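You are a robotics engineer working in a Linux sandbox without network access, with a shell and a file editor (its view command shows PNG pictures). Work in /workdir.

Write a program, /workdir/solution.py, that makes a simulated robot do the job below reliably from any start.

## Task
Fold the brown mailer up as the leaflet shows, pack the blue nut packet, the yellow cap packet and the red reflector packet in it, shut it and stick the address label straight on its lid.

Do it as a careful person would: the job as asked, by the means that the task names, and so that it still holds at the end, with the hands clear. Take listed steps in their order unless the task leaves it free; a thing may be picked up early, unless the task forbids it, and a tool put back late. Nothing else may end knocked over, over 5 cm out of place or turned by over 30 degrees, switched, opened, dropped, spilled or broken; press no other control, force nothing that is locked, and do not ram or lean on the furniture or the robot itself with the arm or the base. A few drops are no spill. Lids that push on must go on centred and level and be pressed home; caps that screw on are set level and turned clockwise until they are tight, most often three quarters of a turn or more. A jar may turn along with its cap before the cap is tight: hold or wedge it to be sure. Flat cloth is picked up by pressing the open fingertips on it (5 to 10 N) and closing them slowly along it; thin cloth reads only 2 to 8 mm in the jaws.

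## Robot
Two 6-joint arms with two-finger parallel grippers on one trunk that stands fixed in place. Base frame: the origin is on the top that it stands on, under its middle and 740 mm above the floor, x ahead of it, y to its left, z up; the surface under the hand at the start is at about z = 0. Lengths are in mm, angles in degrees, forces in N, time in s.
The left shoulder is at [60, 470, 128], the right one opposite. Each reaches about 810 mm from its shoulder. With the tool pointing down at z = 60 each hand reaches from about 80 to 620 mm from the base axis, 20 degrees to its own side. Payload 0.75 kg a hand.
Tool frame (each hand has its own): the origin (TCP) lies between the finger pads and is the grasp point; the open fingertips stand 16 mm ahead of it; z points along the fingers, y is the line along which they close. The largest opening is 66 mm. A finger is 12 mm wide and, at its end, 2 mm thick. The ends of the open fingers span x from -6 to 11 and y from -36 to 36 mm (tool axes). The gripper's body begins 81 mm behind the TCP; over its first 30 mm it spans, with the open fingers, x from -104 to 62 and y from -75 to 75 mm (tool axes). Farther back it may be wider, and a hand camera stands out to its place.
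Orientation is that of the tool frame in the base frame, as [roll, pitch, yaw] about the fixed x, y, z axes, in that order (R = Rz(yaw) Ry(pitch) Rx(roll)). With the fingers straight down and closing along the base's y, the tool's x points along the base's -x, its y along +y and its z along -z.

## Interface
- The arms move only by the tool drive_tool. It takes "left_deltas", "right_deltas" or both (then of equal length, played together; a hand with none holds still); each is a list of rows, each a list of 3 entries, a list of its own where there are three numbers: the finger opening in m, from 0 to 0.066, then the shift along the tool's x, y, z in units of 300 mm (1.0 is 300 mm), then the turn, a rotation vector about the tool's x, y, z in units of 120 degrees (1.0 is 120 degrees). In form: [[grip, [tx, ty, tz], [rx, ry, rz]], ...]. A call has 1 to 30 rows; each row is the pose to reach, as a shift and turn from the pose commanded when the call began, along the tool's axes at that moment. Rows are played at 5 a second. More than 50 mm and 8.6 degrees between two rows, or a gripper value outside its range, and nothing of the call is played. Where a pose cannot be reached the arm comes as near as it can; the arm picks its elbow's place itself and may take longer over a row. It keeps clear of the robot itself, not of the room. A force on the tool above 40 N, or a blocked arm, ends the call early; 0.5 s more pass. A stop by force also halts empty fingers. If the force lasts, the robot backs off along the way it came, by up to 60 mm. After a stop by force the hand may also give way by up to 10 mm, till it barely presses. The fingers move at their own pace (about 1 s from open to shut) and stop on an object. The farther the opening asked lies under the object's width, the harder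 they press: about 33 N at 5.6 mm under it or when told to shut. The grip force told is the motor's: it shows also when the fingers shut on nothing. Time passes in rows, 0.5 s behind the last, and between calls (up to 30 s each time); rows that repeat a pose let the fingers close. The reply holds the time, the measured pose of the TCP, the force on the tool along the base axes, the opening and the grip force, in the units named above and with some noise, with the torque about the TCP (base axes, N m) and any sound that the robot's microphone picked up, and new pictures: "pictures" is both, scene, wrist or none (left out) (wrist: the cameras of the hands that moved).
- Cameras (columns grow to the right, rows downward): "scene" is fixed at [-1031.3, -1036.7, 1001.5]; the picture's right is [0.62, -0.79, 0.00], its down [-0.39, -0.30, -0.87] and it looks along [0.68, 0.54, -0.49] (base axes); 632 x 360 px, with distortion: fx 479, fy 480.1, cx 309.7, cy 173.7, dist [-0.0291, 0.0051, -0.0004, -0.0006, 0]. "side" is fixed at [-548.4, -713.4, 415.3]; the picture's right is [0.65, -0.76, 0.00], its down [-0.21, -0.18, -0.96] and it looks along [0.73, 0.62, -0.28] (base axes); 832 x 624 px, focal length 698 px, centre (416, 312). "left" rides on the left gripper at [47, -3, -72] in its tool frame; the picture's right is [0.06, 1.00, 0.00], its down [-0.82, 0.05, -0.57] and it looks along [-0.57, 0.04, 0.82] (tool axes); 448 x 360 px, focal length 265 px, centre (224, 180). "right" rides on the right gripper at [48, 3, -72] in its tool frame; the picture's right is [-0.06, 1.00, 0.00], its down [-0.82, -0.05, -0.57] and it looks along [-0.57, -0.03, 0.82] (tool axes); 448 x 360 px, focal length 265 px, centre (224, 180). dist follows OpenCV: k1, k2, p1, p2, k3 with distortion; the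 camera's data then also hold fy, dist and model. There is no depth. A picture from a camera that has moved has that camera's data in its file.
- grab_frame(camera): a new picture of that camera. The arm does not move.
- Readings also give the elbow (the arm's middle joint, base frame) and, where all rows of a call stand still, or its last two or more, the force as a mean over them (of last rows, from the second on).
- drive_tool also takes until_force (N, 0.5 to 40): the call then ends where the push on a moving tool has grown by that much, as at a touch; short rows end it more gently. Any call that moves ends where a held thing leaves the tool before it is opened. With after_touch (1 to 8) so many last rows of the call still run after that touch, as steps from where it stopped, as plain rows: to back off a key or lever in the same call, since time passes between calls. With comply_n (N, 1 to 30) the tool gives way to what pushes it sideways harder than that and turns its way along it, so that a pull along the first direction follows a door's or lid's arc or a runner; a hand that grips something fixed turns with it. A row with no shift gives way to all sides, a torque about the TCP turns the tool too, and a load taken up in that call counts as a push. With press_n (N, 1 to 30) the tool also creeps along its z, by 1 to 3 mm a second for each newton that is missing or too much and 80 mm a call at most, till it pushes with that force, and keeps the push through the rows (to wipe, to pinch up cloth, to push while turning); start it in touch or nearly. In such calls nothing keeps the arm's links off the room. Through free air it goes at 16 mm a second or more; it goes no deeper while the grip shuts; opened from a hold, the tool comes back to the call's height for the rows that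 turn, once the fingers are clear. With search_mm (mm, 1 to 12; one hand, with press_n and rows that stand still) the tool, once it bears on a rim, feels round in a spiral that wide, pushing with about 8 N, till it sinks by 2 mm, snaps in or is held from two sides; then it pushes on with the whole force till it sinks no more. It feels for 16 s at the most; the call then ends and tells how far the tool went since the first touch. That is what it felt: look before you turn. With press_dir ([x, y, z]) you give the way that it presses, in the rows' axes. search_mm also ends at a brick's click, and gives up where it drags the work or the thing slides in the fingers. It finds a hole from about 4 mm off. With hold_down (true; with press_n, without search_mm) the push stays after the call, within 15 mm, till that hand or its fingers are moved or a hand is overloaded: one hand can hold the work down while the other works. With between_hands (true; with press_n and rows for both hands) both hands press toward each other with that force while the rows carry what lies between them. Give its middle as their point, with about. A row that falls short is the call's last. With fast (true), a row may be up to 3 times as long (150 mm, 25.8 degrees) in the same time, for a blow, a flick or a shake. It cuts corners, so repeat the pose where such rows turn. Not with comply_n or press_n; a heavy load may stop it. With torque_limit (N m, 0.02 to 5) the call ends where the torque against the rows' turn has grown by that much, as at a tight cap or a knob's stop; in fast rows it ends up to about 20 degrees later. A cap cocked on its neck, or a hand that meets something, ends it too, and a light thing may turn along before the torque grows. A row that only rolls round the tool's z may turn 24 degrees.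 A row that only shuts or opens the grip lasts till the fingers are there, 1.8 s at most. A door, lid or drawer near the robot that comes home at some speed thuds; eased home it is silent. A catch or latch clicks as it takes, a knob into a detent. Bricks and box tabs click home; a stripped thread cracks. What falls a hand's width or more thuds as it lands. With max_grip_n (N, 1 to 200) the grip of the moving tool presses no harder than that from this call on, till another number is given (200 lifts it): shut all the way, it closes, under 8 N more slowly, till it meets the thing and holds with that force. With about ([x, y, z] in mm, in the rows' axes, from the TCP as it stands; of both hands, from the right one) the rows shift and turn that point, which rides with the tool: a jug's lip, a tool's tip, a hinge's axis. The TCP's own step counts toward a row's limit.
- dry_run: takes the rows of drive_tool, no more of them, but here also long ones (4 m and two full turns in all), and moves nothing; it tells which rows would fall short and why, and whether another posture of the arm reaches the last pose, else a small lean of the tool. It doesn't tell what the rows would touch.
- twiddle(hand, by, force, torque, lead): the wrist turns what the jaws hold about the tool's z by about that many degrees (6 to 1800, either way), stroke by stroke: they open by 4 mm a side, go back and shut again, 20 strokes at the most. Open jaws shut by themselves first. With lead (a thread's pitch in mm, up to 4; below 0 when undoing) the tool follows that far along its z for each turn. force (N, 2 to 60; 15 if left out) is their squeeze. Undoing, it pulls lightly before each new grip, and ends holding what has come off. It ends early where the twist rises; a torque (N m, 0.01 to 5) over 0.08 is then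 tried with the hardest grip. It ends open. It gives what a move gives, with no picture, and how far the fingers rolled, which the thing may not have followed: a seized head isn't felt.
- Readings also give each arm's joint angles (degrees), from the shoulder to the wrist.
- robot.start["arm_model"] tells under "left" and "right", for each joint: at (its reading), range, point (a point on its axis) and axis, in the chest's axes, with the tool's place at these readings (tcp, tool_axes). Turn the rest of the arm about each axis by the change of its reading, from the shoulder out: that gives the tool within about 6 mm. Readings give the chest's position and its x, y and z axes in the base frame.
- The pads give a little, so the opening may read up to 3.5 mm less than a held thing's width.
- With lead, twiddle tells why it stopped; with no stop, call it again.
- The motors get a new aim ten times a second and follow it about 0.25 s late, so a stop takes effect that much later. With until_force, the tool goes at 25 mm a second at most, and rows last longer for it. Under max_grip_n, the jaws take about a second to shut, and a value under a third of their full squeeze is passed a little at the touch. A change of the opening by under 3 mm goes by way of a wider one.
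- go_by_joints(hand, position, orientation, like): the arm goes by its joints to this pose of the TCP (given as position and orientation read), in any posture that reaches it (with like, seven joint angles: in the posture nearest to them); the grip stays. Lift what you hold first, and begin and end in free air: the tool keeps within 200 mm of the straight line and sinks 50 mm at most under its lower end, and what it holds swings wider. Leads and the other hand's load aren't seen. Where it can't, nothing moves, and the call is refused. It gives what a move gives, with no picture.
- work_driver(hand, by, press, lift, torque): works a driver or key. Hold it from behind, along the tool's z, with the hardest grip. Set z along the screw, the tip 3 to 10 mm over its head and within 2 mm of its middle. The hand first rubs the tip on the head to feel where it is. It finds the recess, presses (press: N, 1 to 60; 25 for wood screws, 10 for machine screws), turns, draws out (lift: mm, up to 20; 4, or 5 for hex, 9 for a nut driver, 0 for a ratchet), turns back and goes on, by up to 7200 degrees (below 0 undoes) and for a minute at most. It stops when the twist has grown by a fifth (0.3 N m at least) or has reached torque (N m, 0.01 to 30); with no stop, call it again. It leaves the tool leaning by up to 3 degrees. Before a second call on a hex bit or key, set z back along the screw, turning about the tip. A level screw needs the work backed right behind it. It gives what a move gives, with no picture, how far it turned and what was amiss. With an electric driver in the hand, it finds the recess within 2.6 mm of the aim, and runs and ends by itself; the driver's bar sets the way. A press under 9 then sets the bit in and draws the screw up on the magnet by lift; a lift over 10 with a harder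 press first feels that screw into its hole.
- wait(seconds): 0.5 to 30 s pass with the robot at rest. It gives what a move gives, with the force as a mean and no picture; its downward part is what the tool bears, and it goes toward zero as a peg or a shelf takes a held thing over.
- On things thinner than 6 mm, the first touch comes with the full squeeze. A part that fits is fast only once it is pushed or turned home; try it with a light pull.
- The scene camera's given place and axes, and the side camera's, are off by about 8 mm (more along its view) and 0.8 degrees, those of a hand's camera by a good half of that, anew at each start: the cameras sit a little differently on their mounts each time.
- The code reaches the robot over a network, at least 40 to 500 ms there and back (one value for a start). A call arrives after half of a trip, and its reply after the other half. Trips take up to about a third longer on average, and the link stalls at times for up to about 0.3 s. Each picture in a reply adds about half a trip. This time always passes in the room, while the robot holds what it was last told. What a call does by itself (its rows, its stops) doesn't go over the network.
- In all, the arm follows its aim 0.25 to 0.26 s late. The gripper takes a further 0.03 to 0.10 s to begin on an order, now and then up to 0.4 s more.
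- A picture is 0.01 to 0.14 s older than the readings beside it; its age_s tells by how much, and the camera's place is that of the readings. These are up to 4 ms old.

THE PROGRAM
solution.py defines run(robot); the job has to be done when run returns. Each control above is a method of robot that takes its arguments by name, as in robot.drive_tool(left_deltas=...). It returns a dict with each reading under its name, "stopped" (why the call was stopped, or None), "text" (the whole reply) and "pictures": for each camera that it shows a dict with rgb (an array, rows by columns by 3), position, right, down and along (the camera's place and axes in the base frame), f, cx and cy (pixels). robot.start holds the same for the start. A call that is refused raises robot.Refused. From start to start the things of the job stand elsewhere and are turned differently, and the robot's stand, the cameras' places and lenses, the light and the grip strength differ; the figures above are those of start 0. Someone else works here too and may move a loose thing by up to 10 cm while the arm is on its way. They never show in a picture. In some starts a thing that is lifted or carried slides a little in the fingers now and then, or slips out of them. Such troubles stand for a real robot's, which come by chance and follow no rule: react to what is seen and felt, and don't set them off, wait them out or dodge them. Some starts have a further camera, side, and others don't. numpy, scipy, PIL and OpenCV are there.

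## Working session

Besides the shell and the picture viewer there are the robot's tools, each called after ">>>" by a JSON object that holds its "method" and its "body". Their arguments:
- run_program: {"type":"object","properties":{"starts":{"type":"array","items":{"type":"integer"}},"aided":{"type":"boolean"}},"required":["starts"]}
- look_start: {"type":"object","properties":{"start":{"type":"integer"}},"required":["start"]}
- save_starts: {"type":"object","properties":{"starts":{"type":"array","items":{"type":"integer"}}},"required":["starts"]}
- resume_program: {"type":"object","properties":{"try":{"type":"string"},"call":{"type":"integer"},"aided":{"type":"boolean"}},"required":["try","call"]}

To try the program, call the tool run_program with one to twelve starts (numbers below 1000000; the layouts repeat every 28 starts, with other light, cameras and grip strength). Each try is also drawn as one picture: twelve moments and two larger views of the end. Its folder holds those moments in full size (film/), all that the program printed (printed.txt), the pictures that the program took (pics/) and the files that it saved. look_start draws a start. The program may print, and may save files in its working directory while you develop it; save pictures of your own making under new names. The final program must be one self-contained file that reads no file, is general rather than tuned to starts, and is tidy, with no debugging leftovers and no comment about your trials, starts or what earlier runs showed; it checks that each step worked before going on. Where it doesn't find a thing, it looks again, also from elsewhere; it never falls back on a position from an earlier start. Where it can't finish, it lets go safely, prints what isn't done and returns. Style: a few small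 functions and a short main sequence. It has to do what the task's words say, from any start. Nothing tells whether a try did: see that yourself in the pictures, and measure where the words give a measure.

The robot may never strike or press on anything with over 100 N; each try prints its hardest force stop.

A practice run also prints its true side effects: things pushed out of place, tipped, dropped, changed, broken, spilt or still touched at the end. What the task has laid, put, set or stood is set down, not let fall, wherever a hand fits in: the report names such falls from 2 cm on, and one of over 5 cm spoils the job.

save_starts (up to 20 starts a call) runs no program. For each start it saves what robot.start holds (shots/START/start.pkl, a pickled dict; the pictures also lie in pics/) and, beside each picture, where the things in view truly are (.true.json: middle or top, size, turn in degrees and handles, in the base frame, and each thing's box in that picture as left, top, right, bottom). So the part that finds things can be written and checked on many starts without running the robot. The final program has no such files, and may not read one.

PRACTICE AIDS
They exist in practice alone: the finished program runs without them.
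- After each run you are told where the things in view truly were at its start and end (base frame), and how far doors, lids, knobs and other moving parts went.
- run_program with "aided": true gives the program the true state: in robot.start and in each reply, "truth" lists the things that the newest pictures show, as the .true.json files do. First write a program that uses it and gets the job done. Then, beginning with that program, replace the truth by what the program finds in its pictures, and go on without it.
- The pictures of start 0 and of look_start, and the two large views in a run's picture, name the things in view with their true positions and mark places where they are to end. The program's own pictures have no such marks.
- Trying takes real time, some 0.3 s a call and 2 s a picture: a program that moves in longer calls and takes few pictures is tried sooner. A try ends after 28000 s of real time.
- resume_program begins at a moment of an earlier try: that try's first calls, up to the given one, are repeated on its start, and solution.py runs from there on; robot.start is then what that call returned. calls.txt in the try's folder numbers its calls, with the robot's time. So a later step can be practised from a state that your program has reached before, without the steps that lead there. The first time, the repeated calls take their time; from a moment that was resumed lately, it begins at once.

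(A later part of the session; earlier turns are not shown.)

>>> {"method": "run_program", "body": {"starts": [28,38,53,40,29,48,35,46], "aided": true}}

```text
start 28: the program ran to its end; ended at 505 s after 200 calls; force stops 1, the hardest at 45 N; side effects: none; picture: runs/053_start28/film.png
truly, at the start (base frame, mm): brown mailer middle [102.0, 191.0, 2.0], turned -83.0 degrees; blue nut packet middle [17.0, -185.0, 20.0], turned 3.0 degrees; brown mailer inside top [106.0, 192.0, 3.0], turned -83.0 degrees; yellow cap packet middle [28.0, -265.0, 20.0], turned 7.0 degrees; red reflector packet middle [120.0, -217.0, 20.0], turned -83.0 degrees; address label middle [217.0, -209.0, 87.0], turned -85.0 degrees; yellow cloth middle [376.0, 582.0, 18.0], its own corners [[260.0, 544.0, 1.0], [351.0, 577.0, 1.0], [494.0, 677.0, 1.0], [386.0, 536.0, 55.0]], 21% lying open; brown mailer left lid wing middle [259.0, 319.0, 2.0], turned to 0.0 degrees (shut 90.0, open 0.0); brown mailer tuck flap middle [351.0, 220.0, 2.0], turned to -0.0 degrees (shut 90.0, open 0.0); label feeder middle [260.0, -206.0, 49.0], turned -85.0 degrees; brown mailer left back ear middle [172.0, 320.0, 2.0], turned to 0.0 degrees (shut 90.0, open 0.0); brown mailer lid middle [271.0, 211.0, 2.0], turned to -0.0 degrees (shut 90.0, open 0.0); mailer leaflet middle [520.0, 153.0, 133.0], turned -94.0 degrees; brown mailer left inner wall middle [79.0, 383.0, 2.0], turned to 0.0 degrees (shut 90.0, open 0.0); brown mailer left wall top middle [83.0, 351.0, 2.0], turned to 0.0 degrees (shut 90.0, open 0.0); brown mailer back wall middle [187.0, 201.0, 2.0], turned to -0.0 degrees (shut 90.0, open 0.0)
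truly, at the end (base frame, mm): brown mailer middle [210.0, 172.0, 2.0], turned -91.0 degrees; blue nut packet middle [17.0, -185.0, 20.0], turned 3.0 degrees; brown mailer inside top [214.0, 172.0, 3.0], turned -91.0 degrees; yellow cap packet middle [28.0, -265.0, 20.0], turned 7.0 degrees; red reflector packet middle [120.0, -217.0, 20.0], turned -83.0 degrees; address label middle [217.0, -209.0, 87.0], turned -85.0 degrees; brown mailer left lid wing middle [301.0, 279.0, 111.0], turned to 0.3 degrees (shut 90.0, open 0.0); brown mailer right lid wing middle [298.0, 62.0, 111.0], turned to -0.1 degrees (shut 90.0, open 0.0); brown mailer tuck flap middle [312.0, 171.0, 189.0], turned to 19.4 degrees (shut 90.0, open 0.0); brown mailer right inner wall middle [208.0, 59.0, 75.0], turned to 28.7 degrees (shut 90.0, open 0.0); brown mailer right wall top middle [208.0, 38.0, 51.0], turned to 55.2 degrees (shut 90.0, open 0.0); brown mailer lid middle [299.0, 171.0, 110.0], turned to 2.9 degrees (shut 90.0, open 0.0); brown mailer right back ear middle [250.0, 76.0, 36.0], turned to 87.9 degrees (shut 90.0, open 0.0); brown mailer right outer wall middle [208.0, 55.0, 25.0], turned to 51.3 degrees (shut 90.0, open 0.0); brown mailer right front ear middle [174.0, 76.0, 32.0], turned to 85.7 degrees (shut 90.0, open 0.0); brown mailer left back ear middle [277.0, 291.0, 28.0], turned to -1.0 degrees (shut 90.0, open 0.0)
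truly, parts that move: brown mailer left lid wing turns from 90 (shut) to 0 (open) degrees: 0 at the start, 0 to 0.3 on the way, 0.3 at the end; brown mailer tuck flap turns from 90 (shut) to 0 (open) degrees: -0 at the start, -0 to 50.5 on the way, 19.4 at the end; brown mailer left back ear turns from 90 (shut) to 0 (open) degrees: 0 at the start, -1.2 to 0.4 on the way, -1 at the end; brown mailer lid turns from 90 (shut) to 0 (open) degrees: -0 at the start, -0.1 to 17.6 on the way, 2.9 at the end; brown mailer left inner wall turns from 90 (shut) to 0 (open) degrees: 0 at the start, 0 to 0.4 on the way, 0.3 at the end; brown mailer left wall top turns from 90 (shut) to 0 (open) degrees: 0 at the start, 0 to 0.6 on the way, 0.5 at the end; brown mailer back wall turns from 90 (shut) to 0 (open) degrees: -0 at the start, -0 to 92.4 on the way, 71.6 at the end; brown mailer left outer wall turns from 90 (shut) to 0 (open) degrees: -0 at the start, -0 to 1.8 on the way, 0.4 at the end
STOP 58 lever:939<prise<front_wall stopped in row 7 (left hand): the held thing left the tool; the commanded pose is now the measured one
STOP 64 front_wall:1008 stopped in row 20 (left hand): the force on the tool passed its limit at 45 N (the readings are from after the
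front wall: stopped in row 20 (left hand): the force on the tool passed its limit at 45 N (the readings are from after the stop); the commanded pose is now the measured one
STOP 177 work_in:1195<right_wall stopped in row 1 (right hand): the held thing left the tool; the commanded pose is now the measured one
right wall: stopped in row 1 (right hand): the held thing left the tool; the commanded pose is now the measured one
STOP 193 close_roll:1186<right_wall stopped in row 11 (right hand): the held thing left the tool; the commanded pose is now the measured one
right wall: stopped in row 11 (right hand): the held thing left the tool; the commanded pose is now the measured one
FAILED right wall
done 3 ['right ears'] cpu 22

start 38: the program ran to its end; ended at 254 s after 110 calls; force stops 0; side effects: none; picture: runs/053_start38/film.png
truly, at the start (base frame, mm): brown mailer middle [60.0, 219.0, 2.0], turned -120.0 degrees; blue nut packet middle [45.0, -132.0, 20.0], turned 1.0 degrees; brown mailer inside top [64.0, 217.0, 3.0], turned -120.0 degrees; yellow cap packet middle [55.0, -211.0, 20.0], turned 5.0 degrees; red reflector packet middle [147.0, -165.0, 20.0], turned -85.0 degrees; address label middle [245.0, -160.0, 87.0], turned -87.0 degrees; label feeder middle [288.0, -157.0, 49.0], turned -87.0 degrees; mailer leaflet middle [493.0, 217.0, 133.0], turned -76.0 degrees; brown mailer tuck flap middle [277.0, 92.0, 2.0], turned to -0.0 degrees (shut 90.0, open 0.0); brown mailer left lid wing middle [263.0, 226.0, 2.0], turned to 0.0 degrees (shut 90.0, open 0.0); brown mailer lid middle [207.0, 133.0, 2.0], turned to -0.0 degrees (shut 90.0, open 0.0); spares board middle [177.0, -164.0, 6.0], turned -87.0 degrees; brown mailer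 right lid wing middle [153.0, 39.0, 2.0], turned to 0.0 degrees (shut 90.0, open 0.0); brown mailer back wall middle [134.0, 176.0, 2.0], turned to -0.0 degrees (shut 90.0, open 0.0); brown mailer left back ear middle [194.0, 280.0, 2.0], turned to 0.0 degrees (shut 90.0, open 0.0); brown mailer right back ear middle [73.0, 73.0, 2.0], turned to 0.0 degrees (shut 90.0, open 0.0)
truly, at the end (base frame, mm): brown mailer middle [146.0, 199.0, 2.0], turned -91.0 degrees; blue nut packet middle [45.0, -132.0, 20.0], turned 1.0 degrees; brown mailer inside top [150.0, 199.0, 3.0], turned -91.0 degrees; yellow cap packet middle [55.0, -211.0, 20.0], turned 5.0 degrees; red reflector packet middle [147.0, -165.0, 20.0], turned -85.0 degrees; address label middle [245.0, -160.0, 87.0], turned -87.0 degrees; brown mailer left back ear middle [233.0, 318.0, 2.0], turned to 0.2 degrees (shut 90.0, open 0.0); brown mailer right wall top middle [144.0, 38.0, 2.0], turned to -0.0 degrees (shut 90.0, open 0.0); brown mailer right inner wall middle [143.0, 6.0, 2.0], turned to -0.0 degrees (shut 90.0, open 0.0); brown mailer right outer wall middle [144.0, 71.0, 2.0], turned to 0.0 degrees (shut 90.0, open 0.0); brown mailer left outer wall middle [149.0, 327.0, 2.0], turned to -0.0 degrees (shut 90.0, open 0.0); brown mailer left wall top middle [149.0, 360.0, 2.0], turned to 0.0 degrees (shut 90.0, open 0.0); brown mailer right back ear middle [229.0, 78.0, 2.0], turned to 0.4 degrees (shut 90.0, open 0.0); brown mailer left inner wall middle [150.0, 392.0, 2.0], turned to 0.0 degrees (shut 90.0, open 0.0); brown mailer right front ear middle [61.0, 81.0, 11.0], turned to 0.1 degrees (shut 90.0, open 0.0); brown mailer left lid wing middle [320.0, 305.0, 2.0], turned to 0.4 degrees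 (shut 90.0, open 0.0)
truly, parts that move: brown mailer tuck flap turns from 90 (shut) to 0 (open) degrees: -0 at the start, -0 to 0.4 on the way, 0.4 at the end; brown mailer left lid wing turns from 90 (shut) to 0 (open) degrees: 0 at the start, 0 to 0.4 on the way, 0.4 at the end; brown mailer lid turns from 90 (shut) to 0 (open) degrees: -0 at the start, -0 to -0 on the way, 0 at the end; brown mailer right lid wing turns from 90 (shut) to 0 (open) degrees: 0 at the start, 0 to 0.4 on the way, 0.4 at the end; brown mailer back wall turns from 90 (shut) to 0 (open) degrees: -0 at the start, -0.1 to 2.2 on the way, 0.1 at the end; brown mailer left back ear turns from 90 (shut) to 0 (open) degrees: 0 at the start, 0 to 0.2 on the way, 0.2 at the end; brown mailer right back ear turns from 90 (shut) to 0 (open) degrees: 0 at the start, 0 to 0.4 on the way, 0.4 at the end; brown mailer left inner wall turns from 90 (shut) to 0 (open) degrees: 0 at the start, 0 to 0 on the way, 0 at the end
STOP 81 lever:939<prise<front_wall stopped in row 6 (left hand): the held thing left the tool; the commanded pose is now the measured one
STOP 87 front_wall:1008 stopped in row 17 (left hand): the held thing left the tool; the commanded pose is now the measured one
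front wall: stopped in row 17 (left hand): the held thing left the tool; the commanded pose is now the measured one
STOP 106 front_wall:1008 stopped in row 16 (left hand): the held thing left the tool; the commanded pose is now the measured one
front wall: stopped in row 16 (left hand): the held thing left the tool; the commanded pose is now the measured one
FAILED front wall
done 0 [] cpu 17

start 53: the program ran to its end; ended at 606 s after 268 calls; force stops 0; side effects: none; picture: runs/053_start53/film.png
truly, at the start (base frame, mm): brown mailer middle [108.0, 187.0, 2.0], turned -127.0 degrees; blue nut packet middle [31.0, -138.0, 20.0], turned -1.0 degrees; brown mailer inside top [111.0, 185.0, 3.0], turned -127.0 degrees; yellow cap packet middle [38.0, -217.0, 20.0], turned 3.0 degrees; red reflector packet middle [132.0, -175.0, 20.0], turned -87.0 degrees; address label middle [230.0, -173.0, 87.0], turned -89.0 degrees; label feeder middle [273.0, -172.0, 49.0], turned -89.0 degrees; brown mailer tuck flap middle [308.0, 35.0, 2.0], turned to -0.0 degrees (shut 90.0, open 0.0); brown mailer lid middle [244.0, 84.0, 2.0], turned to -0.0 degrees (shut 90.0, open 0.0); brown mailer left lid wing middle [310.0, 170.0, 2.0], turned to 0.0 degrees (shut 90.0, open 0.0); mailer leaflet middle [533.0, 185.0, 133.0], turned -100.0 degrees; brown mailer right lid wing middle [179.0, -3.0, 2.0], turned to 0.0 degrees (shut 90.0, open 0.0); brown mailer back wall middle [177.0, 135.0, 2.0], turned to -0.0 degrees (shut 90.0, open 0.0); spares board middle [162.0, -175.0, 6.0], turned -89.0 degrees; brown mailer left back ear middle [248.0, 231.0, 2.0], turned to 0.0 degrees (shut 90.0, open 0.0); brown mailer right back ear middle [103.0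, 40.0, 2.0], turned to 0.0 degrees (shut 90.0, open 0.0)
truly, at the end (base frame, mm): brown mailer middle [199.0, 169.0, 2.0], turned -91.0 degrees; blue nut packet middle [31.0, -138.0, 20.0], turned -1.0 degrees; brown mailer inside top [203.0, 169.0, 3.0], turned -91.0 degrees; yellow cap packet middle [38.0, -217.0, 20.0], turned 3.0 degrees; red reflector packet middle [132.0, -175.0, 20.0], turned -87.0 degrees; address label middle [230.0, -173.0, 87.0], turned -89.0 degrees; brown mailer left lid wing middle [292.0, 277.0, 111.0], turned to 1.4 degrees (shut 90.0, open 0.0); brown mailer right lid wing middle [291.0, 60.0, 110.0], turned to -1.2 degrees (shut 90.0, open 0.0); brown mailer tuck flap middle [305.0, 168.0, 188.0], turned to 18.9 degrees (shut 90.0, open 0.0); brown mailer right inner wall middle [198.0, 18.0, 59.0], turned to 14.7 degrees (shut 90.0, open 0.0); brown mailer right wall top middle [198.0, 16.0, 27.0], turned to 59.0 degrees (shut 90.0, open 0.0); brown mailer lid middle [291.0, 168.0, 110.0], turned to 4.2 degrees (shut 90.0, open 0.0); brown mailer right back ear middle [241.0, 73.0, 37.0], turned to 87.5 degrees (shut 90.0, open 0.0); brown mailer left back ear middle [267.0, 288.0, 28.0], turned to -1.0 degrees (shut 90.0, open 0.0); brown mailer right front ear middle [165.0, 72.0, 31.0], turned to 83.6 degrees (shut 90.0, open 0.0); brown mailer left front ear middle [134.0, 288.0, 29.0], turned to -18.8 degrees (shut 90.0, open 0.0)
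truly, parts that move: brown mailer tuck flap turns from 90 (shut) to 0 (open) degrees: -0 at the start, -0 to 50.2 on the way, 18.9 at the end; brown mailer lid turns from 90 (shut) to 0 (open) degrees: -0 at the start, -0.1 to 19.2 on the way, 4.2 at the end; brown mailer left lid wing turns from 90 (shut) to 0 (open) degrees: 0 at the start, 0 to 1.5 on the way, 1.4 at the end; brown mailer right lid wing turns from 90 (shut) to 0 (open) degrees: 0 at the start, -1.8 to 0.4 on the way, -1.2 at the end; brown mailer back wall turns from 90 (shut) to 0 (open) degrees: -0 at the start, -0 to 92.4 on the way, 69.8 at the end; brown mailer left back ear turns from 90 (shut) to 0 (open) degrees: 0 at the start, -1.2 to 0.4 on the way, -1 at the end; brown mailer right back ear turns from 90 (shut) to 0 (open) degrees: 0 at the start, -4.8 to 163.6 on the way, 87.5 at the end; brown mailer left wall top turns from 90 (shut) to 0 (open) degrees: 0 at the start, 0 to 0.6 on the way, 0.6 at the end
STOP 111 lever:939<prise<front_wall stopped in row 7 (left hand): the held thing left the tool; the commanded pose is now the measured one
STOP 261 press_home:1212<right_wall stopped in row 6 (right hand): the held thing left the tool; the commanded pose is now the measured one
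right wall: stopped in row 6 (right hand): the held thing left the tool; the commanded pose is now the measured one
FAILED right wall
done 3 ['right ears'] cpu 23

start 40: the program ran to its end; ended at 550 s after 239 calls; force stops 1, the hardest at 40 N; side effects: none; picture: runs/053_start40/film.png
truly, at the start (base frame, mm): brown mailer middle [78.0, 215.0, 2.0], turned -111.0 degrees; blue nut packet middle [22.0, -144.0, 20.0], turned -2.0 degrees; brown mailer inside top [82.0, 214.0, 3.0], turned -111.0 degrees; yellow cap packet middle [28.0, -224.0, 20.0], turned 2.0 degrees; red reflector packet middle [122.0, -183.0, 20.0], turned -88.0 degrees; address label middle [220.0, -182.0, 87.0], turned -90.0 degrees; label feeder middle [263.0, -182.0, 49.0], turned -90.0 degrees; mailer leaflet middle [501.0, 186.0, 133.0], turned -75.0 degrees; brown mailer tuck flap middle [312.0, 124.0, 2.0], turned to -0.0 degrees (shut 90.0, open 0.0); brown mailer lid middle [237.0, 153.0, 2.0], turned to -0.0 degrees (shut 90.0, open 0.0); brown mailer right lid wing middle [198.0, 52.0, 2.0], turned to 0.0 degrees (shut 90.0, open 0.0); brown mailer left lid wing middle [277.0, 254.0, 2.0], turned to 0.0 degrees (shut 90.0, open 0.0); brown mailer back wall middle [158.0, 184.0, 2.0], turned to -0.0 degrees (shut 90.0, open 0.0); spares board middle [152.0, -183.0, 6.0], turned -90.0 degrees; brown mailer right back ear middle [113.0, 73.0, 2.0], turned to 0.0 degrees (shut 90.0, open 0.0); brown mailer left back ear middle [200.0, 296.0, 2.0], turned to 0.0 degrees (shut 90.0, open 0.0)
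truly, at the end (base frame, mm): brown mailer middle [197.0, 188.0, 2.0], turned -84.0 degrees; blue nut packet middle [22.0, -144.0, 20.0], turned -2.0 degrees; brown mailer inside top [201.0, 188.0, 3.0], turned -84.0 degrees; yellow cap packet middle [28.0, -224.0, 20.0], turned 2.0 degrees; red reflector packet middle [122.0, -183.0, 20.0], turned -88.0 degrees; address label middle [220.0, -182.0, 87.0], turned -90.0 degrees; brown mailer left lid wing middle [274.0, 305.0, 111.0], turned to 0.3 degrees (shut 90.0, open 0.0); brown mailer tuck flap middle [296.0, 198.0, 190.0], turned to 19.4 degrees (shut 90.0, open 0.0); brown mailer right lid wing middle [297.0, 89.0, 111.0], turned to -0.5 degrees (shut 90.0, open 0.0); brown mailer lid middle [285.0, 197.0, 111.0], turned to 4.4 degrees (shut 90.0, open 0.0); brown mailer right inner wall middle [208.0, 78.0, 72.0], turned to 34.3 degrees (shut 90.0, open 0.0); brown mailer right wall top middle [211.0, 54.0, 51.0], turned to 57.3 degrees (shut 90.0, open 0.0); brown mailer left back ear middle [249.0, 314.0, 28.0], turned to -0.9 degrees (shut 90.0, open 0.0); brown mailer right back ear middle [249.0, 96.0, 36.0], turned to 86.2 degrees (shut 90.0, open 0.0); brown mailer right outer wall middle [209.0, 71.0, 25.0], turned to 51.3 degrees (shut 90.0, open 0.0); brown mailer right front ear middle [173.0, 87.0, 31.0], turned to 84.6 degrees (shut 90.0, open 0.0)
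truly, parts that move: brown mailer tuck flap turns from 90 (shut) to 0 (open) degrees: -0 at the start, -0 to 48.2 on the way, 19.4 at the end; brown mailer lid turns from 90 (shut) to 0 (open) degrees: -0 at the start, -0.1 to 18.5 on the way, 4.4 at the end; brown mailer right lid wing turns from 90 (shut) to 0 (open) degrees: 0 at the start, -2.3 to 0.4 on the way, -0.5 at the end; brown mailer left lid wing turns from 90 (shut) to 0 (open) degrees: 0 at the start, 0 to 0.4 on the way, 0.3 at the end; brown mailer back wall turns from 90 (shut) to 0 (open) degrees: -0 at the start, -0 to 92.4 on the way, 71.3 at the end; brown mailer right back ear turns from 90 (shut) to 0 (open) degrees: 0 at the start, -4.9 to 161.2 on the way, 86.2 at the end; brown mailer left back ear turns from 90 (shut) to 0 (open) degrees: 0 at the start, -1.1 to 0.3 on the way, -0.9 at the end; brown mailer left wall top turns from 90 (shut) to 0 (open) degrees: 0 at the start, 0 to 0.6 on the way, 0.5 at the end
STOP 216 press_home:1208<right_wall stopped in row 6 (right hand): the force on the tool passed its limit at 40 N (the readings are from after the
right wall: stopped in row 6 (right hand): the force on the tool passed its limit at 40 N (the readings are from after the stop); the commanded pose is now the measured one
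STOP 217 release:823<withdraw stopped in row 4 (right hand): the held thing left the tool; the commanded pose is now the measured one
stopped in row 4 (right hand): the held thing left the tool; the commanded pose is now the measured one
STOP 232 close_roll:1186<right_wall stopped in row 15 (right hand): the held thing left the tool; the commanded pose is now the measured one
right wall: stopped in row 15 (right hand): the held thing left the tool; the commanded pose is now the measured one
STOP 233 release:823<withdraw stopped in row 3 (right hand): the held thing left the tool; the commanded pose is now the measured one
stopped in row 3 (right hand): the held thing left the tool; the commanded pose is now the measured one
FAILED right wall
done 3 ['right ears'] cpu 23

start 29: the program ran to its end; ended at 480 s after 218 calls; force stops 0; side effects: none; picture: runs/053_start29/film.png
truly, at the start (base frame, mm): brown mailer middle [115.0, 213.0, 2.0], turned -82.0 degrees; blue nut packet middle [14.0, -118.0, 20.0], turned -3.0 degrees; brown mailer inside top [119.0, 214.0, 3.0], turned -82.0 degrees; yellow cap packet middle [17.0, -198.0, 20.0], turned 1.0 degrees; red reflector packet middle [113.0, -160.0, 20.0], turned -89.0 degrees; address label middle [211.0, -163.0, 87.0], turned -91.0 degrees; label feeder middle [254.0, -164.0, 49.0], turned -91.0 degrees; mailer leaflet middle [502.0, 171.0, 133.0], turned -89.0 degrees; brown mailer right lid wing middle [300.0, 130.0, 2.0], turned to 0.0 degrees (shut 90.0, open 0.0); brown mailer lid middle [283.0, 238.0, 2.0], turned to -0.0 degrees (shut 90.0, open 0.0); brown mailer tuck flap middle [363.0, 249.0, 2.0], turned to -0.0 degrees (shut 90.0, open 0.0); brown mailer right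 back ear middle [216.0, 107.0, 2.0], turned to 0.0 degrees (shut 90.0, open 0.0); brown mailer back wall middle [200.0, 226.0, 2.0], turned to -0.0 degrees (shut 90.0, open 0.0); spares board middle [143.0, -161.0, 6.0], turned -91.0 degrees; brown mailer right outer wall middle [133.0, 86.0, 2.0], turned to -0.0 degrees (shut 90.0, open 0.0); brown mailer left lid wing middle [268.0, 345.0, 2.0], turned to 0.0 degrees (shut 90.0, open 0.0)
truly, at the end (base frame, mm): brown mailer middle [221.0, 214.0, 2.0], turned -97.0 degrees; blue nut packet middle [14.0, -118.0, 20.0], turned -3.0 degrees; brown mailer inside top [225.0, 213.0, 3.0], turned -97.0 degrees; yellow cap packet middle [17.0, -198.0, 20.0], turned 1.0 degrees; red reflector packet middle [113.0, -160.0, 20.0], turned -89.0 degrees; address label middle [211.0, -163.0, 87.0], turned -91.0 degrees; brown mailer tuck flap middle [327.0, 201.0, 188.0], turned to 19.6 degrees (shut 90.0, open 0.0); brown mailer left lid wing middle [326.0, 311.0, 111.0], turned to 0.2 degrees (shut 90.0, open 0.0); brown mailer right lid wing middle [301.0, 95.0, 111.0], turned to 0.1 degrees (shut 90.0, open 0.0); brown mailer right inner wall middle [208.0, 100.0, 75.0], turned to 30.0 degrees (shut 90.0, open 0.0); brown mailer lid middle [313.0, 203.0, 110.0], turned to 3.1 degrees (shut 90.0, open 0.0); brown mailer right wall top middle [206.0, 80.0, 51.0], turned to 52.4 degrees (shut 90.0, open 0.0); brown mailer left back ear middle [301.0, 325.0, 28.0], turned to -1.0 degrees (shut 90.0, open 0.0); brown mailer left front ear middle [169.0, 339.0, 29.0], turned to -17.3 degrees (shut 90.0, open 0.0); brown mailer right back ear middle [253.0, 112.0, 36.0], turned to 85.5 degrees (shut 90.0, open 0.0); brown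 mailer right outer wall middle [208.0, 97.0, 25.0], turned to 51.0 degrees (shut 90.0, open 0.0)
truly, parts that move: brown mailer right lid wing turns from 90 (shut) to 0 (open) degrees: 0 at the start, -1.9 to 0.1 on the way, 0.1 at the end; brown mailer lid turns from 90 (shut) to 0 (open) degrees: -0 at the start, -0 to 17.7 on the way, 3.1 at the end; brown mailer tuck flap turns from 90 (shut) to 0 (open) degrees: -0 at the start, -0 to 48.6 on the way, 19.6 at the end; brown mailer right back ear turns from 90 (shut) to 0 (open) degrees: 0 at the start, -4.7 to 161.1 on the way, 85.5 at the end; brown mailer back wall turns from 90 (shut) to 0 (open) degrees: -0 at the start, -0.1 to 92.4 on the way, 70.3 at the end; brown mailer right outer wall turns from 90 (shut) to 0 (open) degrees: -0 at the start, -7 to 91.5 on the way, 51 at the end; brown mailer left lid wing turns from 90 (shut) to 0 (open) degrees: 0 at the start, 0 to 0.2 on the way, 0.2 at the end; brown mailer left back ear turns from 90 (shut) to 0 (open) degrees: 0 at the start, -1.2 to 0.2 on the way, -1 at the end
STOP 195 pinch:871<grab_front<right_wall stopped in row 5 (right hand): the held thing left the tool; the commanded pose is now the measured one
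right wall: stopped in row 5 (right hand): the held thing left the tool; the commanded pose is now the measured one
right wall: the right hand cannot reach [196. 131.  54.]
FAILED right wall
done 3 ['right ears'] cpu 28

start 48: the program ran to its end; ended at 526 s after 232 calls; force stops 0; side effects: none; picture: runs/053_start48/film.png
truly, at the start (base frame, mm): brown mailer middle [43.0, 206.0, 2.0], turned -78.0 degrees; blue nut packet middle [41.0, -117.0, 20.0], turned -13.0 degrees; brown mailer inside top [47.0, 207.0, 3.0], turned -78.0 degrees; yellow cap packet middle [32.0, -197.0, 20.0], turned -9.0 degrees; red reflector packet middle [133.0, -175.0, 20.0], turned -99.0 degrees; address label middle [229.0, -193.0, 87.0], turned -101.0 degrees; label feeder middle [271.0, -201.0, 49.0], turned -101.0 degrees; brown mailer right lid wing middle [233.0, 135.0, 2.0], turned to 0.0 degrees (shut 90.0, open 0.0); brown mailer right back ear middle [151.0, 107.0, 2.0], turned to 0.0 degrees (shut 90.0, open 0.0); spares board middle [162.0, -180.0, 6.0], turned -101.0 degrees; mailer leaflet middle [509.0, 157.0, 133.0], turned -91.0 degrees; brown mailer lid middle [210.0, 242.0, 2.0], turned to -0.0 degrees (shut 90.0, open 0.0); brown mailer tuck flap middle [289.0, 258.0, 2.0], turned to -0.0 degrees (shut 90.0, open 0.0); brown mailer right inner wall middle [83.0, 17.0, 2.0], turned to 0.0 degrees (shut 90.0, open 0.0); brown mailer right wall top middle [77.0, 49.0, 2.0], turned to 0.0 degrees (shut 90.0, open 0.0); brown mailer right outer wall middle [70.0, 81.0, 2.0], turned to -0.0 degrees (shut 90.0, open 0.0)
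truly, at the end (base frame, mm): brown mailer middle [195.0, 194.0, 2.0], turned -84.0 degrees; blue nut packet middle [41.0, -117.0, 20.0], turned -13.0 degrees; brown mailer inside top [199.0, 195.0, 3.0], turned -84.0 degrees; yellow cap packet middle [32.0, -197.0, 20.0], turned -9.0 degrees; red reflector packet middle [133.0, -175.0, 20.0], turned -99.0 degrees; address label middle [229.0, -193.0, 87.0], turned -101.0 degrees; brown mailer tuck flap middle [300.0, 205.0, 188.0], turned to 19.4 degrees (shut 90.0, open 0.0); brown mailer left lid wing middle [275.0, 312.0, 111.0], turned to 1.4 degrees (shut 90.0, open 0.0); brown mailer lid middle [286.0, 203.0, 110.0], turned to 2.7 degrees (shut 90.0, open 0.0); brown mailer right inner wall middle [209.0, 62.0, 79.0], turned to 18.0 degrees (shut 90.0, open 0.0); brown mailer right lid wing middle [298.0, 95.0, 111.0], turned to -1.5 degrees (shut 90.0, open 0.0); brown mailer right wall top middle [209.0, 56.0, 48.0], turned to 38.0 degrees (shut 90.0, open 0.0); brown mailer left back ear middle [249.0, 320.0, 28.0], turned to -1.0 degrees (shut 90.0, open 0.0); brown mailer right back ear middle [247.0, 102.0, 36.0], turned to 85.7 degrees (shut 90.0, open 0.0); brown mailer right outer wall middle [207.0, 76.0, 23.0], turned to 46.4 degrees (shut 90.0, open 0.0); brown mailer right front ear middle [169.0, 92.0, 33.0], turned to 79.2 degrees (shut 90.0, open 0.0)
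truly, parts that move: brown mailer right lid wing turns from 90 (shut) to 0 (open) degrees: 0 at the start, -1.8 to 0.4 on the way, -1.5 at the end; brown mailer right back ear turns from 90 (shut) to 0 (open) degrees: 0 at the start, -4.6 to 161.7 on the way, 85.7 at the end; brown mailer lid turns from 90 (shut) to 0 (open) degrees: -0 at the start, -0.1 to 16.7 on the way, 2.7 at the end; brown mailer tuck flap turns from 90 (shut) to 0 (open) degrees: -0 at the start, -0 to 48.9 on the way, 19.4 at the end; brown mailer right inner wall turns from 90 (shut) to 0 (open) degrees: 0 at the start, 0 to 41.2 on the way, 18 at the end; brown mailer right wall top turns from 90 (shut) to 0 (open) degrees: 0 at the start, -1.1 to 98.6 on the way, 38 at the end; brown mailer right outer wall turns from 90 (shut) to 0 (open) degrees: -0 at the start, -5.3 to 94.8 on the way, 46.4 at the end; brown mailer left lid wing turns from 90 (shut) to 0 (open) degrees: 0 at the start, 0 to 1.4 on the way, 1.4 at the end
STOP 60 lever:939<prise<front_wall stopped in row 7 (left hand): the held thing left the tool; the commanded pose is now the measured one
STOP 66 front_wall:1008 stopped in row 18 (left hand): the held thing left the tool; the commanded pose is now the measured one
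front wall: stopped in row 18 (left hand): the held thing left the tool; the commanded pose is now the measured one
STOP 225 close_roll:1186<right_wall stopped in row 3 (right hand): the held thing left the tool; the commanded pose is now the measured one
right wall: stopped in row 3 (right hand): the held thing left the tool; the commanded pose is now the measured one
FAILED right wall
done 3 ['right ears'] cpu 23

start 35: the program ran to its end; ended at 536 s after 239 calls; force stops 1, the hardest at 42 N; side effects: none; picture: runs/053_start35/film.png
truly, at the start (base frame, mm): brown mailer middle [76.0, 183.0, 2.0], turned -108.0 degrees; blue nut packet middle [31.0, -175.0, 20.0], turned 4.0 degrees; brown mailer inside top [80.0, 182.0, 3.0], turned -108.0 degrees; yellow cap packet middle [45.0, -254.0, 20.0], turned 8.0 degrees; red reflector packet middle [135.0, -204.0, 20.0], turned -82.0 degrees; address label middle [232.0, -193.0, 87.0], turned -84.0 degrees; brown mailer right lid wing middle [205.0, 27.0, 2.0], turned to 0.0 degrees (shut 90.0, open 0.0); brown mailer tuck flap middle [315.0, 105.0, 2.0], turned to -0.0 degrees (shut 90.0, open 0.0); brown mailer lid middle [238.0, 130.0, 2.0], turned to -0.0 degrees (shut 90.0, open 0.0); label feeder middle [275.0, -188.0, 49.0], turned -84.0 degrees; brown mailer right back ear middle [119.0, 43.0, 2.0], turned to 0.0 degrees (shut 90.0, open 0.0); brown mailer back wall middle [158.0, 157.0, 2.0], turned to -0.0 degrees (shut 90.0, open 0.0); brown mailer left lid wing middle [273.0, 233.0, 2.0], turned to 0.0 degrees (shut 90.0, open 0.0); mailer leaflet middle [527.0, 193.0, 133.0], turned -87.0 degrees; spares board middle [165.0, -200.0, 6.0], turned -84.0 degrees;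 brown mailer right outer wall middle [36.0, 62.0, 2.0], turned to -0.0 degrees (shut 90.0, open 0.0)
truly, at the end (base frame, mm): brown mailer middle [210.0, 199.0, 2.0], turned -94.0 degrees; blue nut packet middle [31.0, -175.0, 20.0], turned 4.0 degrees; brown mailer inside top [214.0, 199.0, 3.0], turned -94.0 degrees; yellow cap packet middle [45.0, -254.0, 20.0], turned 8.0 degrees; red reflector packet middle [135.0, -204.0, 20.0], turned -82.0 degrees; address label middle [232.0, -193.0, 87.0], turned -84.0 degrees; brown mailer left lid wing middle [309.0, 302.0, 111.0], turned to 0.2 degrees (shut 90.0, open 0.0); brown mailer tuck flap middle [315.0, 192.0, 188.0], turned to 19.8 degrees (shut 90.0, open 0.0); brown mailer right lid wing middle [295.0, 85.0, 111.0], turned to -1.1 degrees (shut 90.0, open 0.0); brown mailer right inner wall middle [202.0, 86.0, 75.0], turned to 25.8 degrees (shut 90.0, open 0.0); brown mailer lid middle [301.0, 193.0, 110.0], turned to 3.1 degrees (shut 90.0, open 0.0); brown mailer right wall top middle [201.0, 65.0, 51.0], turned to 56.8 degrees (shut 90.0, open 0.0); brown mailer left back ear middle [284.0, 315.0, 28.0], turned to -1.0 degrees (shut 90.0, open 0.0); brown mailer left front ear middle [151.0, 323.0, 29.0], turned to -16.1 degrees (shut 90.0, open 0.0); brown mailer right back ear middle [246.0, 101.0, 36.0], turned to 87.1 degrees (shut 90.0, open 0.0); brown mailer right outer wall middle [202.0, 83.0, 25.0], turned to 51.0 degrees (shut 90.0, open 0.0)
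truly, parts that move: brown mailer right lid wing turns from 90 (shut) to 0 (open) degrees: 0 at the start, -2 to 0.4 on the way, -1.1 at the end; brown mailer tuck flap turns from 90 (shut) to 0 (open) degrees: -0 at the start, -0 to 49.3 on the way, 19.8 at the end; brown mailer lid turns from 90 (shut) to 0 (open) degrees: -0 at the start, -0.1 to 17.8 on the way, 3.1 at the end; brown mailer right back ear turns from 90 (shut) to 0 (open) degrees: 0 at the start, -4.9 to 164.7 on the way, 87.1 at the end; brown mailer back wall turns from 90 (shut) to 0 (open) degrees: -0 at the start, -0 to 92.4 on the way, 70.7 at the end; brown mailer left lid wing turns from 90 (shut) to 0 (open) degrees: 0 at the start, 0 to 0.3 on the way, 0.2 at the end; brown mailer right outer wall turns from 90 (shut) to 0 (open) degrees: -0 at the start, -5.5 to 92.6 on the way, 51 at the end; brown mailer left inner wall turns from 90 (shut) to 0 (open) degrees: 0 at the start, 0 to 0.9 on the way, 0.8 at the end
STOP 86 front_wall:1008 stopped in row 18 (left hand): the held thing left the tool; the commanded pose is now the measured one
front wall: stopped in row 18 (left hand): the held thing left the tool; the commanded pose is now the measured one
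STOP 217 press_home:1208<right_wall stopped in row 6 (right hand): the force on the tool passed its limit at 42 N (the readings are from after the
right wall: stopped in row 6 (right hand): the force on the tool passed its limit at 42 N (the readings are from after the stop); the commanded pose is now the measured one
right wall: the right hand cannot reach [190. 108.  53.]
FAILED right wall
done 3 ['right ears'] cpu 28

start 46: the program ran to its end; ended at 576 s after 280 calls; force stops 0; side effects: none; picture: runs/053_start46/film.png
truly, at the start (base frame, mm): brown mailer middle [95.0, 166.0, 2.0], turned -77.0 degrees; blue nut packet middle [6.0, -112.0, 20.0], turned -3.0 degrees; brown mailer inside top [99.0, 167.0, 3.0], turned -77.0 degrees; yellow cap packet middle [9.0, -192.0, 20.0], turned 1.0 degrees; red reflector packet middle [105.0, -154.0, 20.0], turned -89.0 degrees; address label middle [203.0, -157.0, 87.0], turned -91.0 degrees; label feeder middle [246.0, -158.0, 49.0], turned -91.0 degrees; brown mailer right lid wing middle [287.0, 100.0, 2.0], turned to 0.0 degrees (shut 90.0, open 0.0); mailer leaflet middle [530.0, 142.0, 133.0], turned -108.0 degrees; brown mailer right back ear middle [205.0, 69.0, 2.0], turned to 0.0 degrees (shut 90.0, open 0.0); brown mailer tuck flap middle [340.0, 224.0, 2.0], turned to -0.0 degrees (shut 90.0, open 0.0); brown mailer lid middle [261.0, 205.0, 2.0], turned to -0.0 degrees (shut 90.0, open 0.0); brown mailer back wall middle [179.0, 186.0, 2.0], turned to -0.0 degrees (shut 90.0, open 0.0); brown mailer right wall top middle [132.0, 10.0, 2.0], turned to 0.0 degrees (shut 90.0, open 0.0); brown mailer right inner wall middle [139.0, -22.0, 2.0], turned to 0.0 degrees (shut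 90.0, open 0.0); brown mailer right outer wall middle [124.0, 42.0, 2.0], turned to -0.0 degrees (shut 90.0, open 0.0)
truly, at the end (base frame, mm): brown mailer middle [217.0, 168.0, 2.0], turned -91.0 degrees; blue nut packet middle [6.0, -112.0, 20.0], turned -3.0 degrees; brown mailer inside top [221.0, 168.0, 3.0], turned -91.0 degrees; yellow cap packet middle [9.0, -192.0, 20.0], turned 1.0 degrees; red reflector packet middle [105.0, -154.0, 20.0], turned -89.0 degrees; address label middle [203.0, -157.0, 87.0], turned -91.0 degrees; brown mailer left lid wing middle [314.0, 274.0, 110.0], turned to 1.1 degrees (shut 90.0, open 0.0); brown mailer right lid wing middle [306.0, 58.0, 111.0], turned to 10.2 degrees (shut 90.0, open 0.0); brown mailer tuck flap middle [331.0, 165.0, 186.0], turned to 20.1 degrees (shut 90.0, open 0.0); brown mailer right inner wall middle [214.0, 58.0, 61.0], turned to 93.5 degrees (shut 90.0, open 0.0); brown mailer right wall top middle [214.0, 31.0, 51.0], turned to 20.7 degrees (shut 90.0, open 0.0); brown mailer lid middle [312.0, 166.0, 109.0], turned to 0.1 degrees (shut 90.0, open 0.0); brown mailer left back ear middle [286.0, 286.0, 28.0], turned to -1.0 degrees (shut 90.0, open 0.0); brown mailer right back ear middle [257.0, 70.0, 36.0], turned to 85.6 degrees (shut 90.0, open 0.0); brown mailer right outer wall middle [214.0, 51.0, 25.0], turned to 51.0 degrees (shut 90.0, open 0.0); brown mailer left front ear middle [153.0, 288.0, 29.0], turned to -17.5 degrees (shut 90.0, open 0.0)
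truly, parts that move: brown mailer right lid wing turns from 90 (shut) to 0 (open) degrees: 0 at the start, -2.7 to 30.7 on the way, 10.2 at the end; brown mailer right back ear turns from 90 (shut) to 0 (open) degrees: 0 at the start, -4.8 to 160.5 on the way, 85.6 at the end; brown mailer tuck flap turns from 90 (shut) to 0 (open) degrees: -0 at the start, -0 to 50.1 on the way, 20.1 at the end; brown mailer lid turns from 90 (shut) to 0 (open) degrees: -0 at the start, -0.1 to 17.1 on the way, 0.1 at the end; brown mailer back wall turns from 90 (shut) to 0 (open) degrees: -0 at the start, -0 to 92.4 on the way, 70.1 at the end; brown mailer right wall top turns from 90 (shut) to 0 (open) degrees: 0 at the start, -21.8 to 86.4 on the way, 20.7 at the end; brown mailer right inner wall turns from 90 (shut) to 0 (open) degrees: 0 at the start, 0 to 154.7 on the way, 93.5 at the end; brown mailer right outer wall turns from 90 (shut) to 0 (open) degrees: -0 at the start, -4 to 92.2 on the way, 51 at the end
FAILED right wall
done 3 ['right ears'] cpu 23
```

```bash
cd /workdir; for s in 29 35; do echo == $s; sed -n '/== right wall/,$p' runs/053_start$s/log.txt | grep -vE "LOOK|travel|raise_side" | sed -e 's/<right_wall//' -e 's/ t=[0-9]*//' -e 's/box=//' -e 's/:[0-9]*<roll_over//'| cut -c1-150 | head -26; done
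```

```text
== 29
== right wall 161
164 pinch:871<grab_back [214 162 0]t0 L[70 75 45] e[0 -1 -0] F[1 0 2] g=55.8 
165 pinch:872<grab_back [210 160 1]t0 L[74 75 46] e[-2 -2 0] F[0 2 8] g=2.1 back=65
172 roll_over:1175 [213 162 0]t0 R[-14 -35 109] e[1 0 -1] F[-1 -7 1] g=66.0 o91.5 t41.8 i12.0 tab(42.4,99.6) f84.7 b67.6 Rfrontear=106
173 roll_over:1176 [212 162 0]t0 R[-13 -59 92] e[1 1 2] F[2 4 2] g=0.0 o89.5 t43.9 i11.0 tab(45.0,100.4) f84.7 b67.4 Rbackear=94 Rfrontear=89
174 roll_over:1177 [212 162 0]t0 R[-13 -90 80] e[1 1 1] F[2 4 2] g=66.0 o88.9 t47.6 i10.2 tab(44.0,98.1) f84.7 b67.4 
175 roll_over:1178 [212 162 0]t0 R[-13 -84 73] e[2 1 1] F[-2 -5 1] g=66.0 o90.4 t53.3 i11.9 tab(37.5,89.3) f84.7 b67.4 Rbackear=99
176 roll_over:1179 [212 162 0]t0 R[-13 -107 57] e[1 5 9] F[1 4 5] g=66.0 o66.2 t82.6 i12.0 tab(59.3,78.7) f84.7 b67.4 Rbackear=79 Rfrontear=85
177 stand_up:1224 [212 162 0]t0 L[52 75 50] e[3 -1 2] F[5 -2 9] g=2.4 back=92 Rbackear=89 Router=64 Rtop=87 Rwing=-2
178 close_roll:1186 [213 164 0]t0 R[-12 -80 48] e[4 -1 3] F[-3 -11 6] g=52.8 o80.4 t90.2 i15.4 tab(41.5,54.5) f84.7 b91.7 Rfrontear=129
TEXT ["right joints allow a turn about the tool's z of: [280.0, -60.0]"] [76 44 53 0 78 -106]
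179 close_roll:1186 [211 161 1]t0 R[-14 -83 53] e[1 8 16] F[2 8 8] g=40.5 o84.4 t57.7 i55.1 tab(41.1,46.6) f84.7 b91.8 Rfrontear=131
TEXT ["right joints allow a turn about the tool's z of: [280.0, -70.0]"] [77 51 39 -2 91 -106]
180 close_roll:1187 [210 161 1]t0 R[-13 -83 54] e[1 6 22] F[-1 -8 20] g=40.8 o84.4 t57.4 i56.0 tab(41.3,46.0) f84.7 b91.8 Rfrontear=129
TEXT ["right joints allow a turn about the tool's z of: [280.0, -60.0]"] [76 45 51 0 80 -106]
181 work_in:1195 [212 165 0]t0 R[-12 -85 54] e[3 -3 20] F[-4 -16 16] g=36.3 o84.4 t58.1 i55.1 tab(41.2,46.1) f84.7 b91.8 
TEXT ["right joints allow a turn about the tool's z of: [280.0, -60.0]"] [75 37 67 3 64 -108]
182 work_in:1195 [212 165 0]t0 R[-12 -87 53] e[3 -3 17] F[-3 -12 16] g=31.2 o84.6 t58.8 i54.3 tab(40.9,46.0) f84.7 b91.8 
TEXT ["right joints allow a turn about the tool's z of: [280.0, -60.0]"] [76 43 55 1 76 -106]
183 work_in:1195 [213 165 0]t0 R[-12 -87 55] e[3 -1 21] F[-4 -21 20] g=30.9 o84.8 t59.0 i54.5 tab(40.9,45.3) f84.7 b91.8 Rfrontear=127
TEXT ["right joints allow a turn about the tool's z of: [280.0, -70.0]"] [77 52 37 -1 92 -105]
184 work_in:1195 [213 166 0]t0 R[-12 -88 57] e[3 0 25] F[-4 -21 23] g=31.2 o85.0 t59.5 i54.2 tab(40.8,44.9) f84.7 b91.7 Rwing=0
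TEXT ["right joints allow a turn about the tool's z of: [280.0, -60.0]"] [76 44 52 0 79 -106]
185 work_in:1195 [213 166 0]t0 R[-12 -88 56] e[3 0 22] F[-2 -10 19] g=30.3 o85.0 t60.4 i53.1 tab(40.6,45.0) f84.7 b91.7 
TEXT ["right joints allow a turn about the tool's z of: [280.0, -60.0]"] [75 34 72 4 58 -109]
186 work_in:1195 [213 166 0]t0 R[-12 -91 55] e[4 -2 18] F[-4 -13 18] g=24.6 o85.1 t61.0 i52.4 tab(40.5,45.0) f84.7 b91.7 Rfrontear=125
== 35
== right wall 178
181 pinch:871<grab_back [209 164 -1]t0 L[73 78 45] e[-1 0 -0] F[0 1 -0] g=55.9 
182 pinch:872<grab_back [206 163 0]t0 L[75 77 45] e[-3 -1 -0] F[0 1 7] g=2.2 back=66
189 roll_over:1175 [208 165 -1]t0 R[-11 -34 111] e[0 0 0] F[-2 -6 1] g=65.8 o92.6 t39.1 i12.5 tab(42.1,100.6) f82.2 b68.0 Rfrontear=109
190 roll_over:1176 [208 165 -1]t0 R[-10 -58 92] e[0 1 3] F[2 5 2] g=0.0 o89.9 t43.0 i11.2 tab(44.9,100.6) f82.2 b67.9 Rbackear=95 Rfrontear=90
191 roll_over:1177 [208 165 -1]t0 R[-10 -90 81] e[0 1 1] F[2 5 2] g=65.8 o89.5 t45.8 i10.2 tab(44.2,99.3) f82.2 b67.8 
192 roll_over:1178 [208 165 -1]t0 R[-10 -84 74] e[0 2 2] F[-1 -6 1] g=65.4 o91.2 t52.0 i11.7 tab(37.0,90.0) f82.2 b67.8 Rbackear=100 Rfrontear=96
193 roll_over:1179 [208 165 -1]t0 R[-9 -107 57] e[0 5 9] F[1 3 5] g=66.0 o63.2 t85.2 i12.1 tab(62.2,77.7) f82.2 b67.8 Rbackear=80 Rfrontear=83
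194 stand_up:1224 [208 165 -1]t0 L[55 76 49] e[2 -1 1] F[3 1 7] g=2.4 back=92 Rbackear=88 Router=61 Rtop=90 Rwing=-2
195 close_roll:1186 [208 166 -1]t0 R[-8 -79 48] e[2 -1 3] F[-2 -10 4] g=52.9 o82.8 t92.3 i11.4 tab(39.0,53.8) f82.2 b91.6 Rfrontear=142
TEXT ["right joints allow a turn about the tool's z of: [280.0, -70.0]"] [76 45 51 1 82 -104]
196 close_roll:1186 [206 163 -1]t0 R[-8 -82 54] e[0 8 17] F[2 9 7] g=42.4 o84.8 t61.3 i48.7 tab(39.7,48.6) f82.2 b91.8 
TEXT ["right joints allow a turn about the tool's z of: [270.0, -70.0]"] [76 52 37 0 94 -104]
197 close_roll:1187 [206 163 -1]t0 R[-7 -82 56] e[0 6 23] F[-2 -6 19] g=42.8 o84.8 t61.2 i49.0 tab(39.7,48.4) f82.2 b91.8 Rfrontear=139
TEXT ["right joints allow a turn about the tool's z of: [280.0, -70.0]"] [75 46 49 1 84 -104]
198 work_in:1195 [208 167 -1]t0 R[-9 -84 55] e[1 -4 21] F[-4 -16 19] g=38.2 o85.0 t62.2 i47.6 tab(39.4,48.6) f82.2 b91.8 
TEXT ["right joints allow a turn about the tool's z of: [280.0, -70.0]"] [75 37 66 4 66 -106]
199 work_in:1195 [208 168 -1]t0 R[-8 -86 54] e[2 -2 17] F[-3 -11 16] g=32.3 o86.6 t65.2 i43.5 tab(37.6,47.7) f82.2 b91.7 Rwing=0
TEXT ["right joints allow a turn about the tool's z of: [280.0, -70.0]"] [75 43 53 2 80 -104]
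200 work_in:1195 [208 168 -1]t0 R[-8 -86 56] e[2 0 21] F[-3 -21 20] g=31.6 o87.0 t65.1 i43.9 tab(37.4,47.0) f82.2 b91.7 
TEXT ["right joints allow a turn about the tool's z of: [270.0, -70.0]"] [76 53 34 0 96 -103]
201 work_in:1195 [208 168 -1]t0 R[-8 -85 58] e[2 1 26] F[-4 -20 23] g=31.8 o87.4 t65.1 i43.7 tab(37.0,46.8) f82.2 b91.6 Rfrontear=137
TEXT ["right joints allow a turn about the tool's z of: [280.0, -70.0]"] [75 44 52 2 81 -104]
202 work_in:1195 [208 168 -1]t0 R[-8 -87 57] e[2 -1 23] F[-2 -11 18] g=28.4 o87.6 t65.9 i42.5 tab(36.7,46.9) f82.2 b91.6 
TEXT ["right joints allow a turn about the tool's z of: [280.0, -60.0]"] [74 34 72 5 60 -107]
203 work_in:1195 [208 168 -1]t0 R[-8 -88 57] e[2 0 20] F[-3 -11 16] g=20.6 o90.1 t67.8 i39.9 tab(34.5,44.6) f82.2 b91.5 Rbackear=90 Rfrontear=134
```

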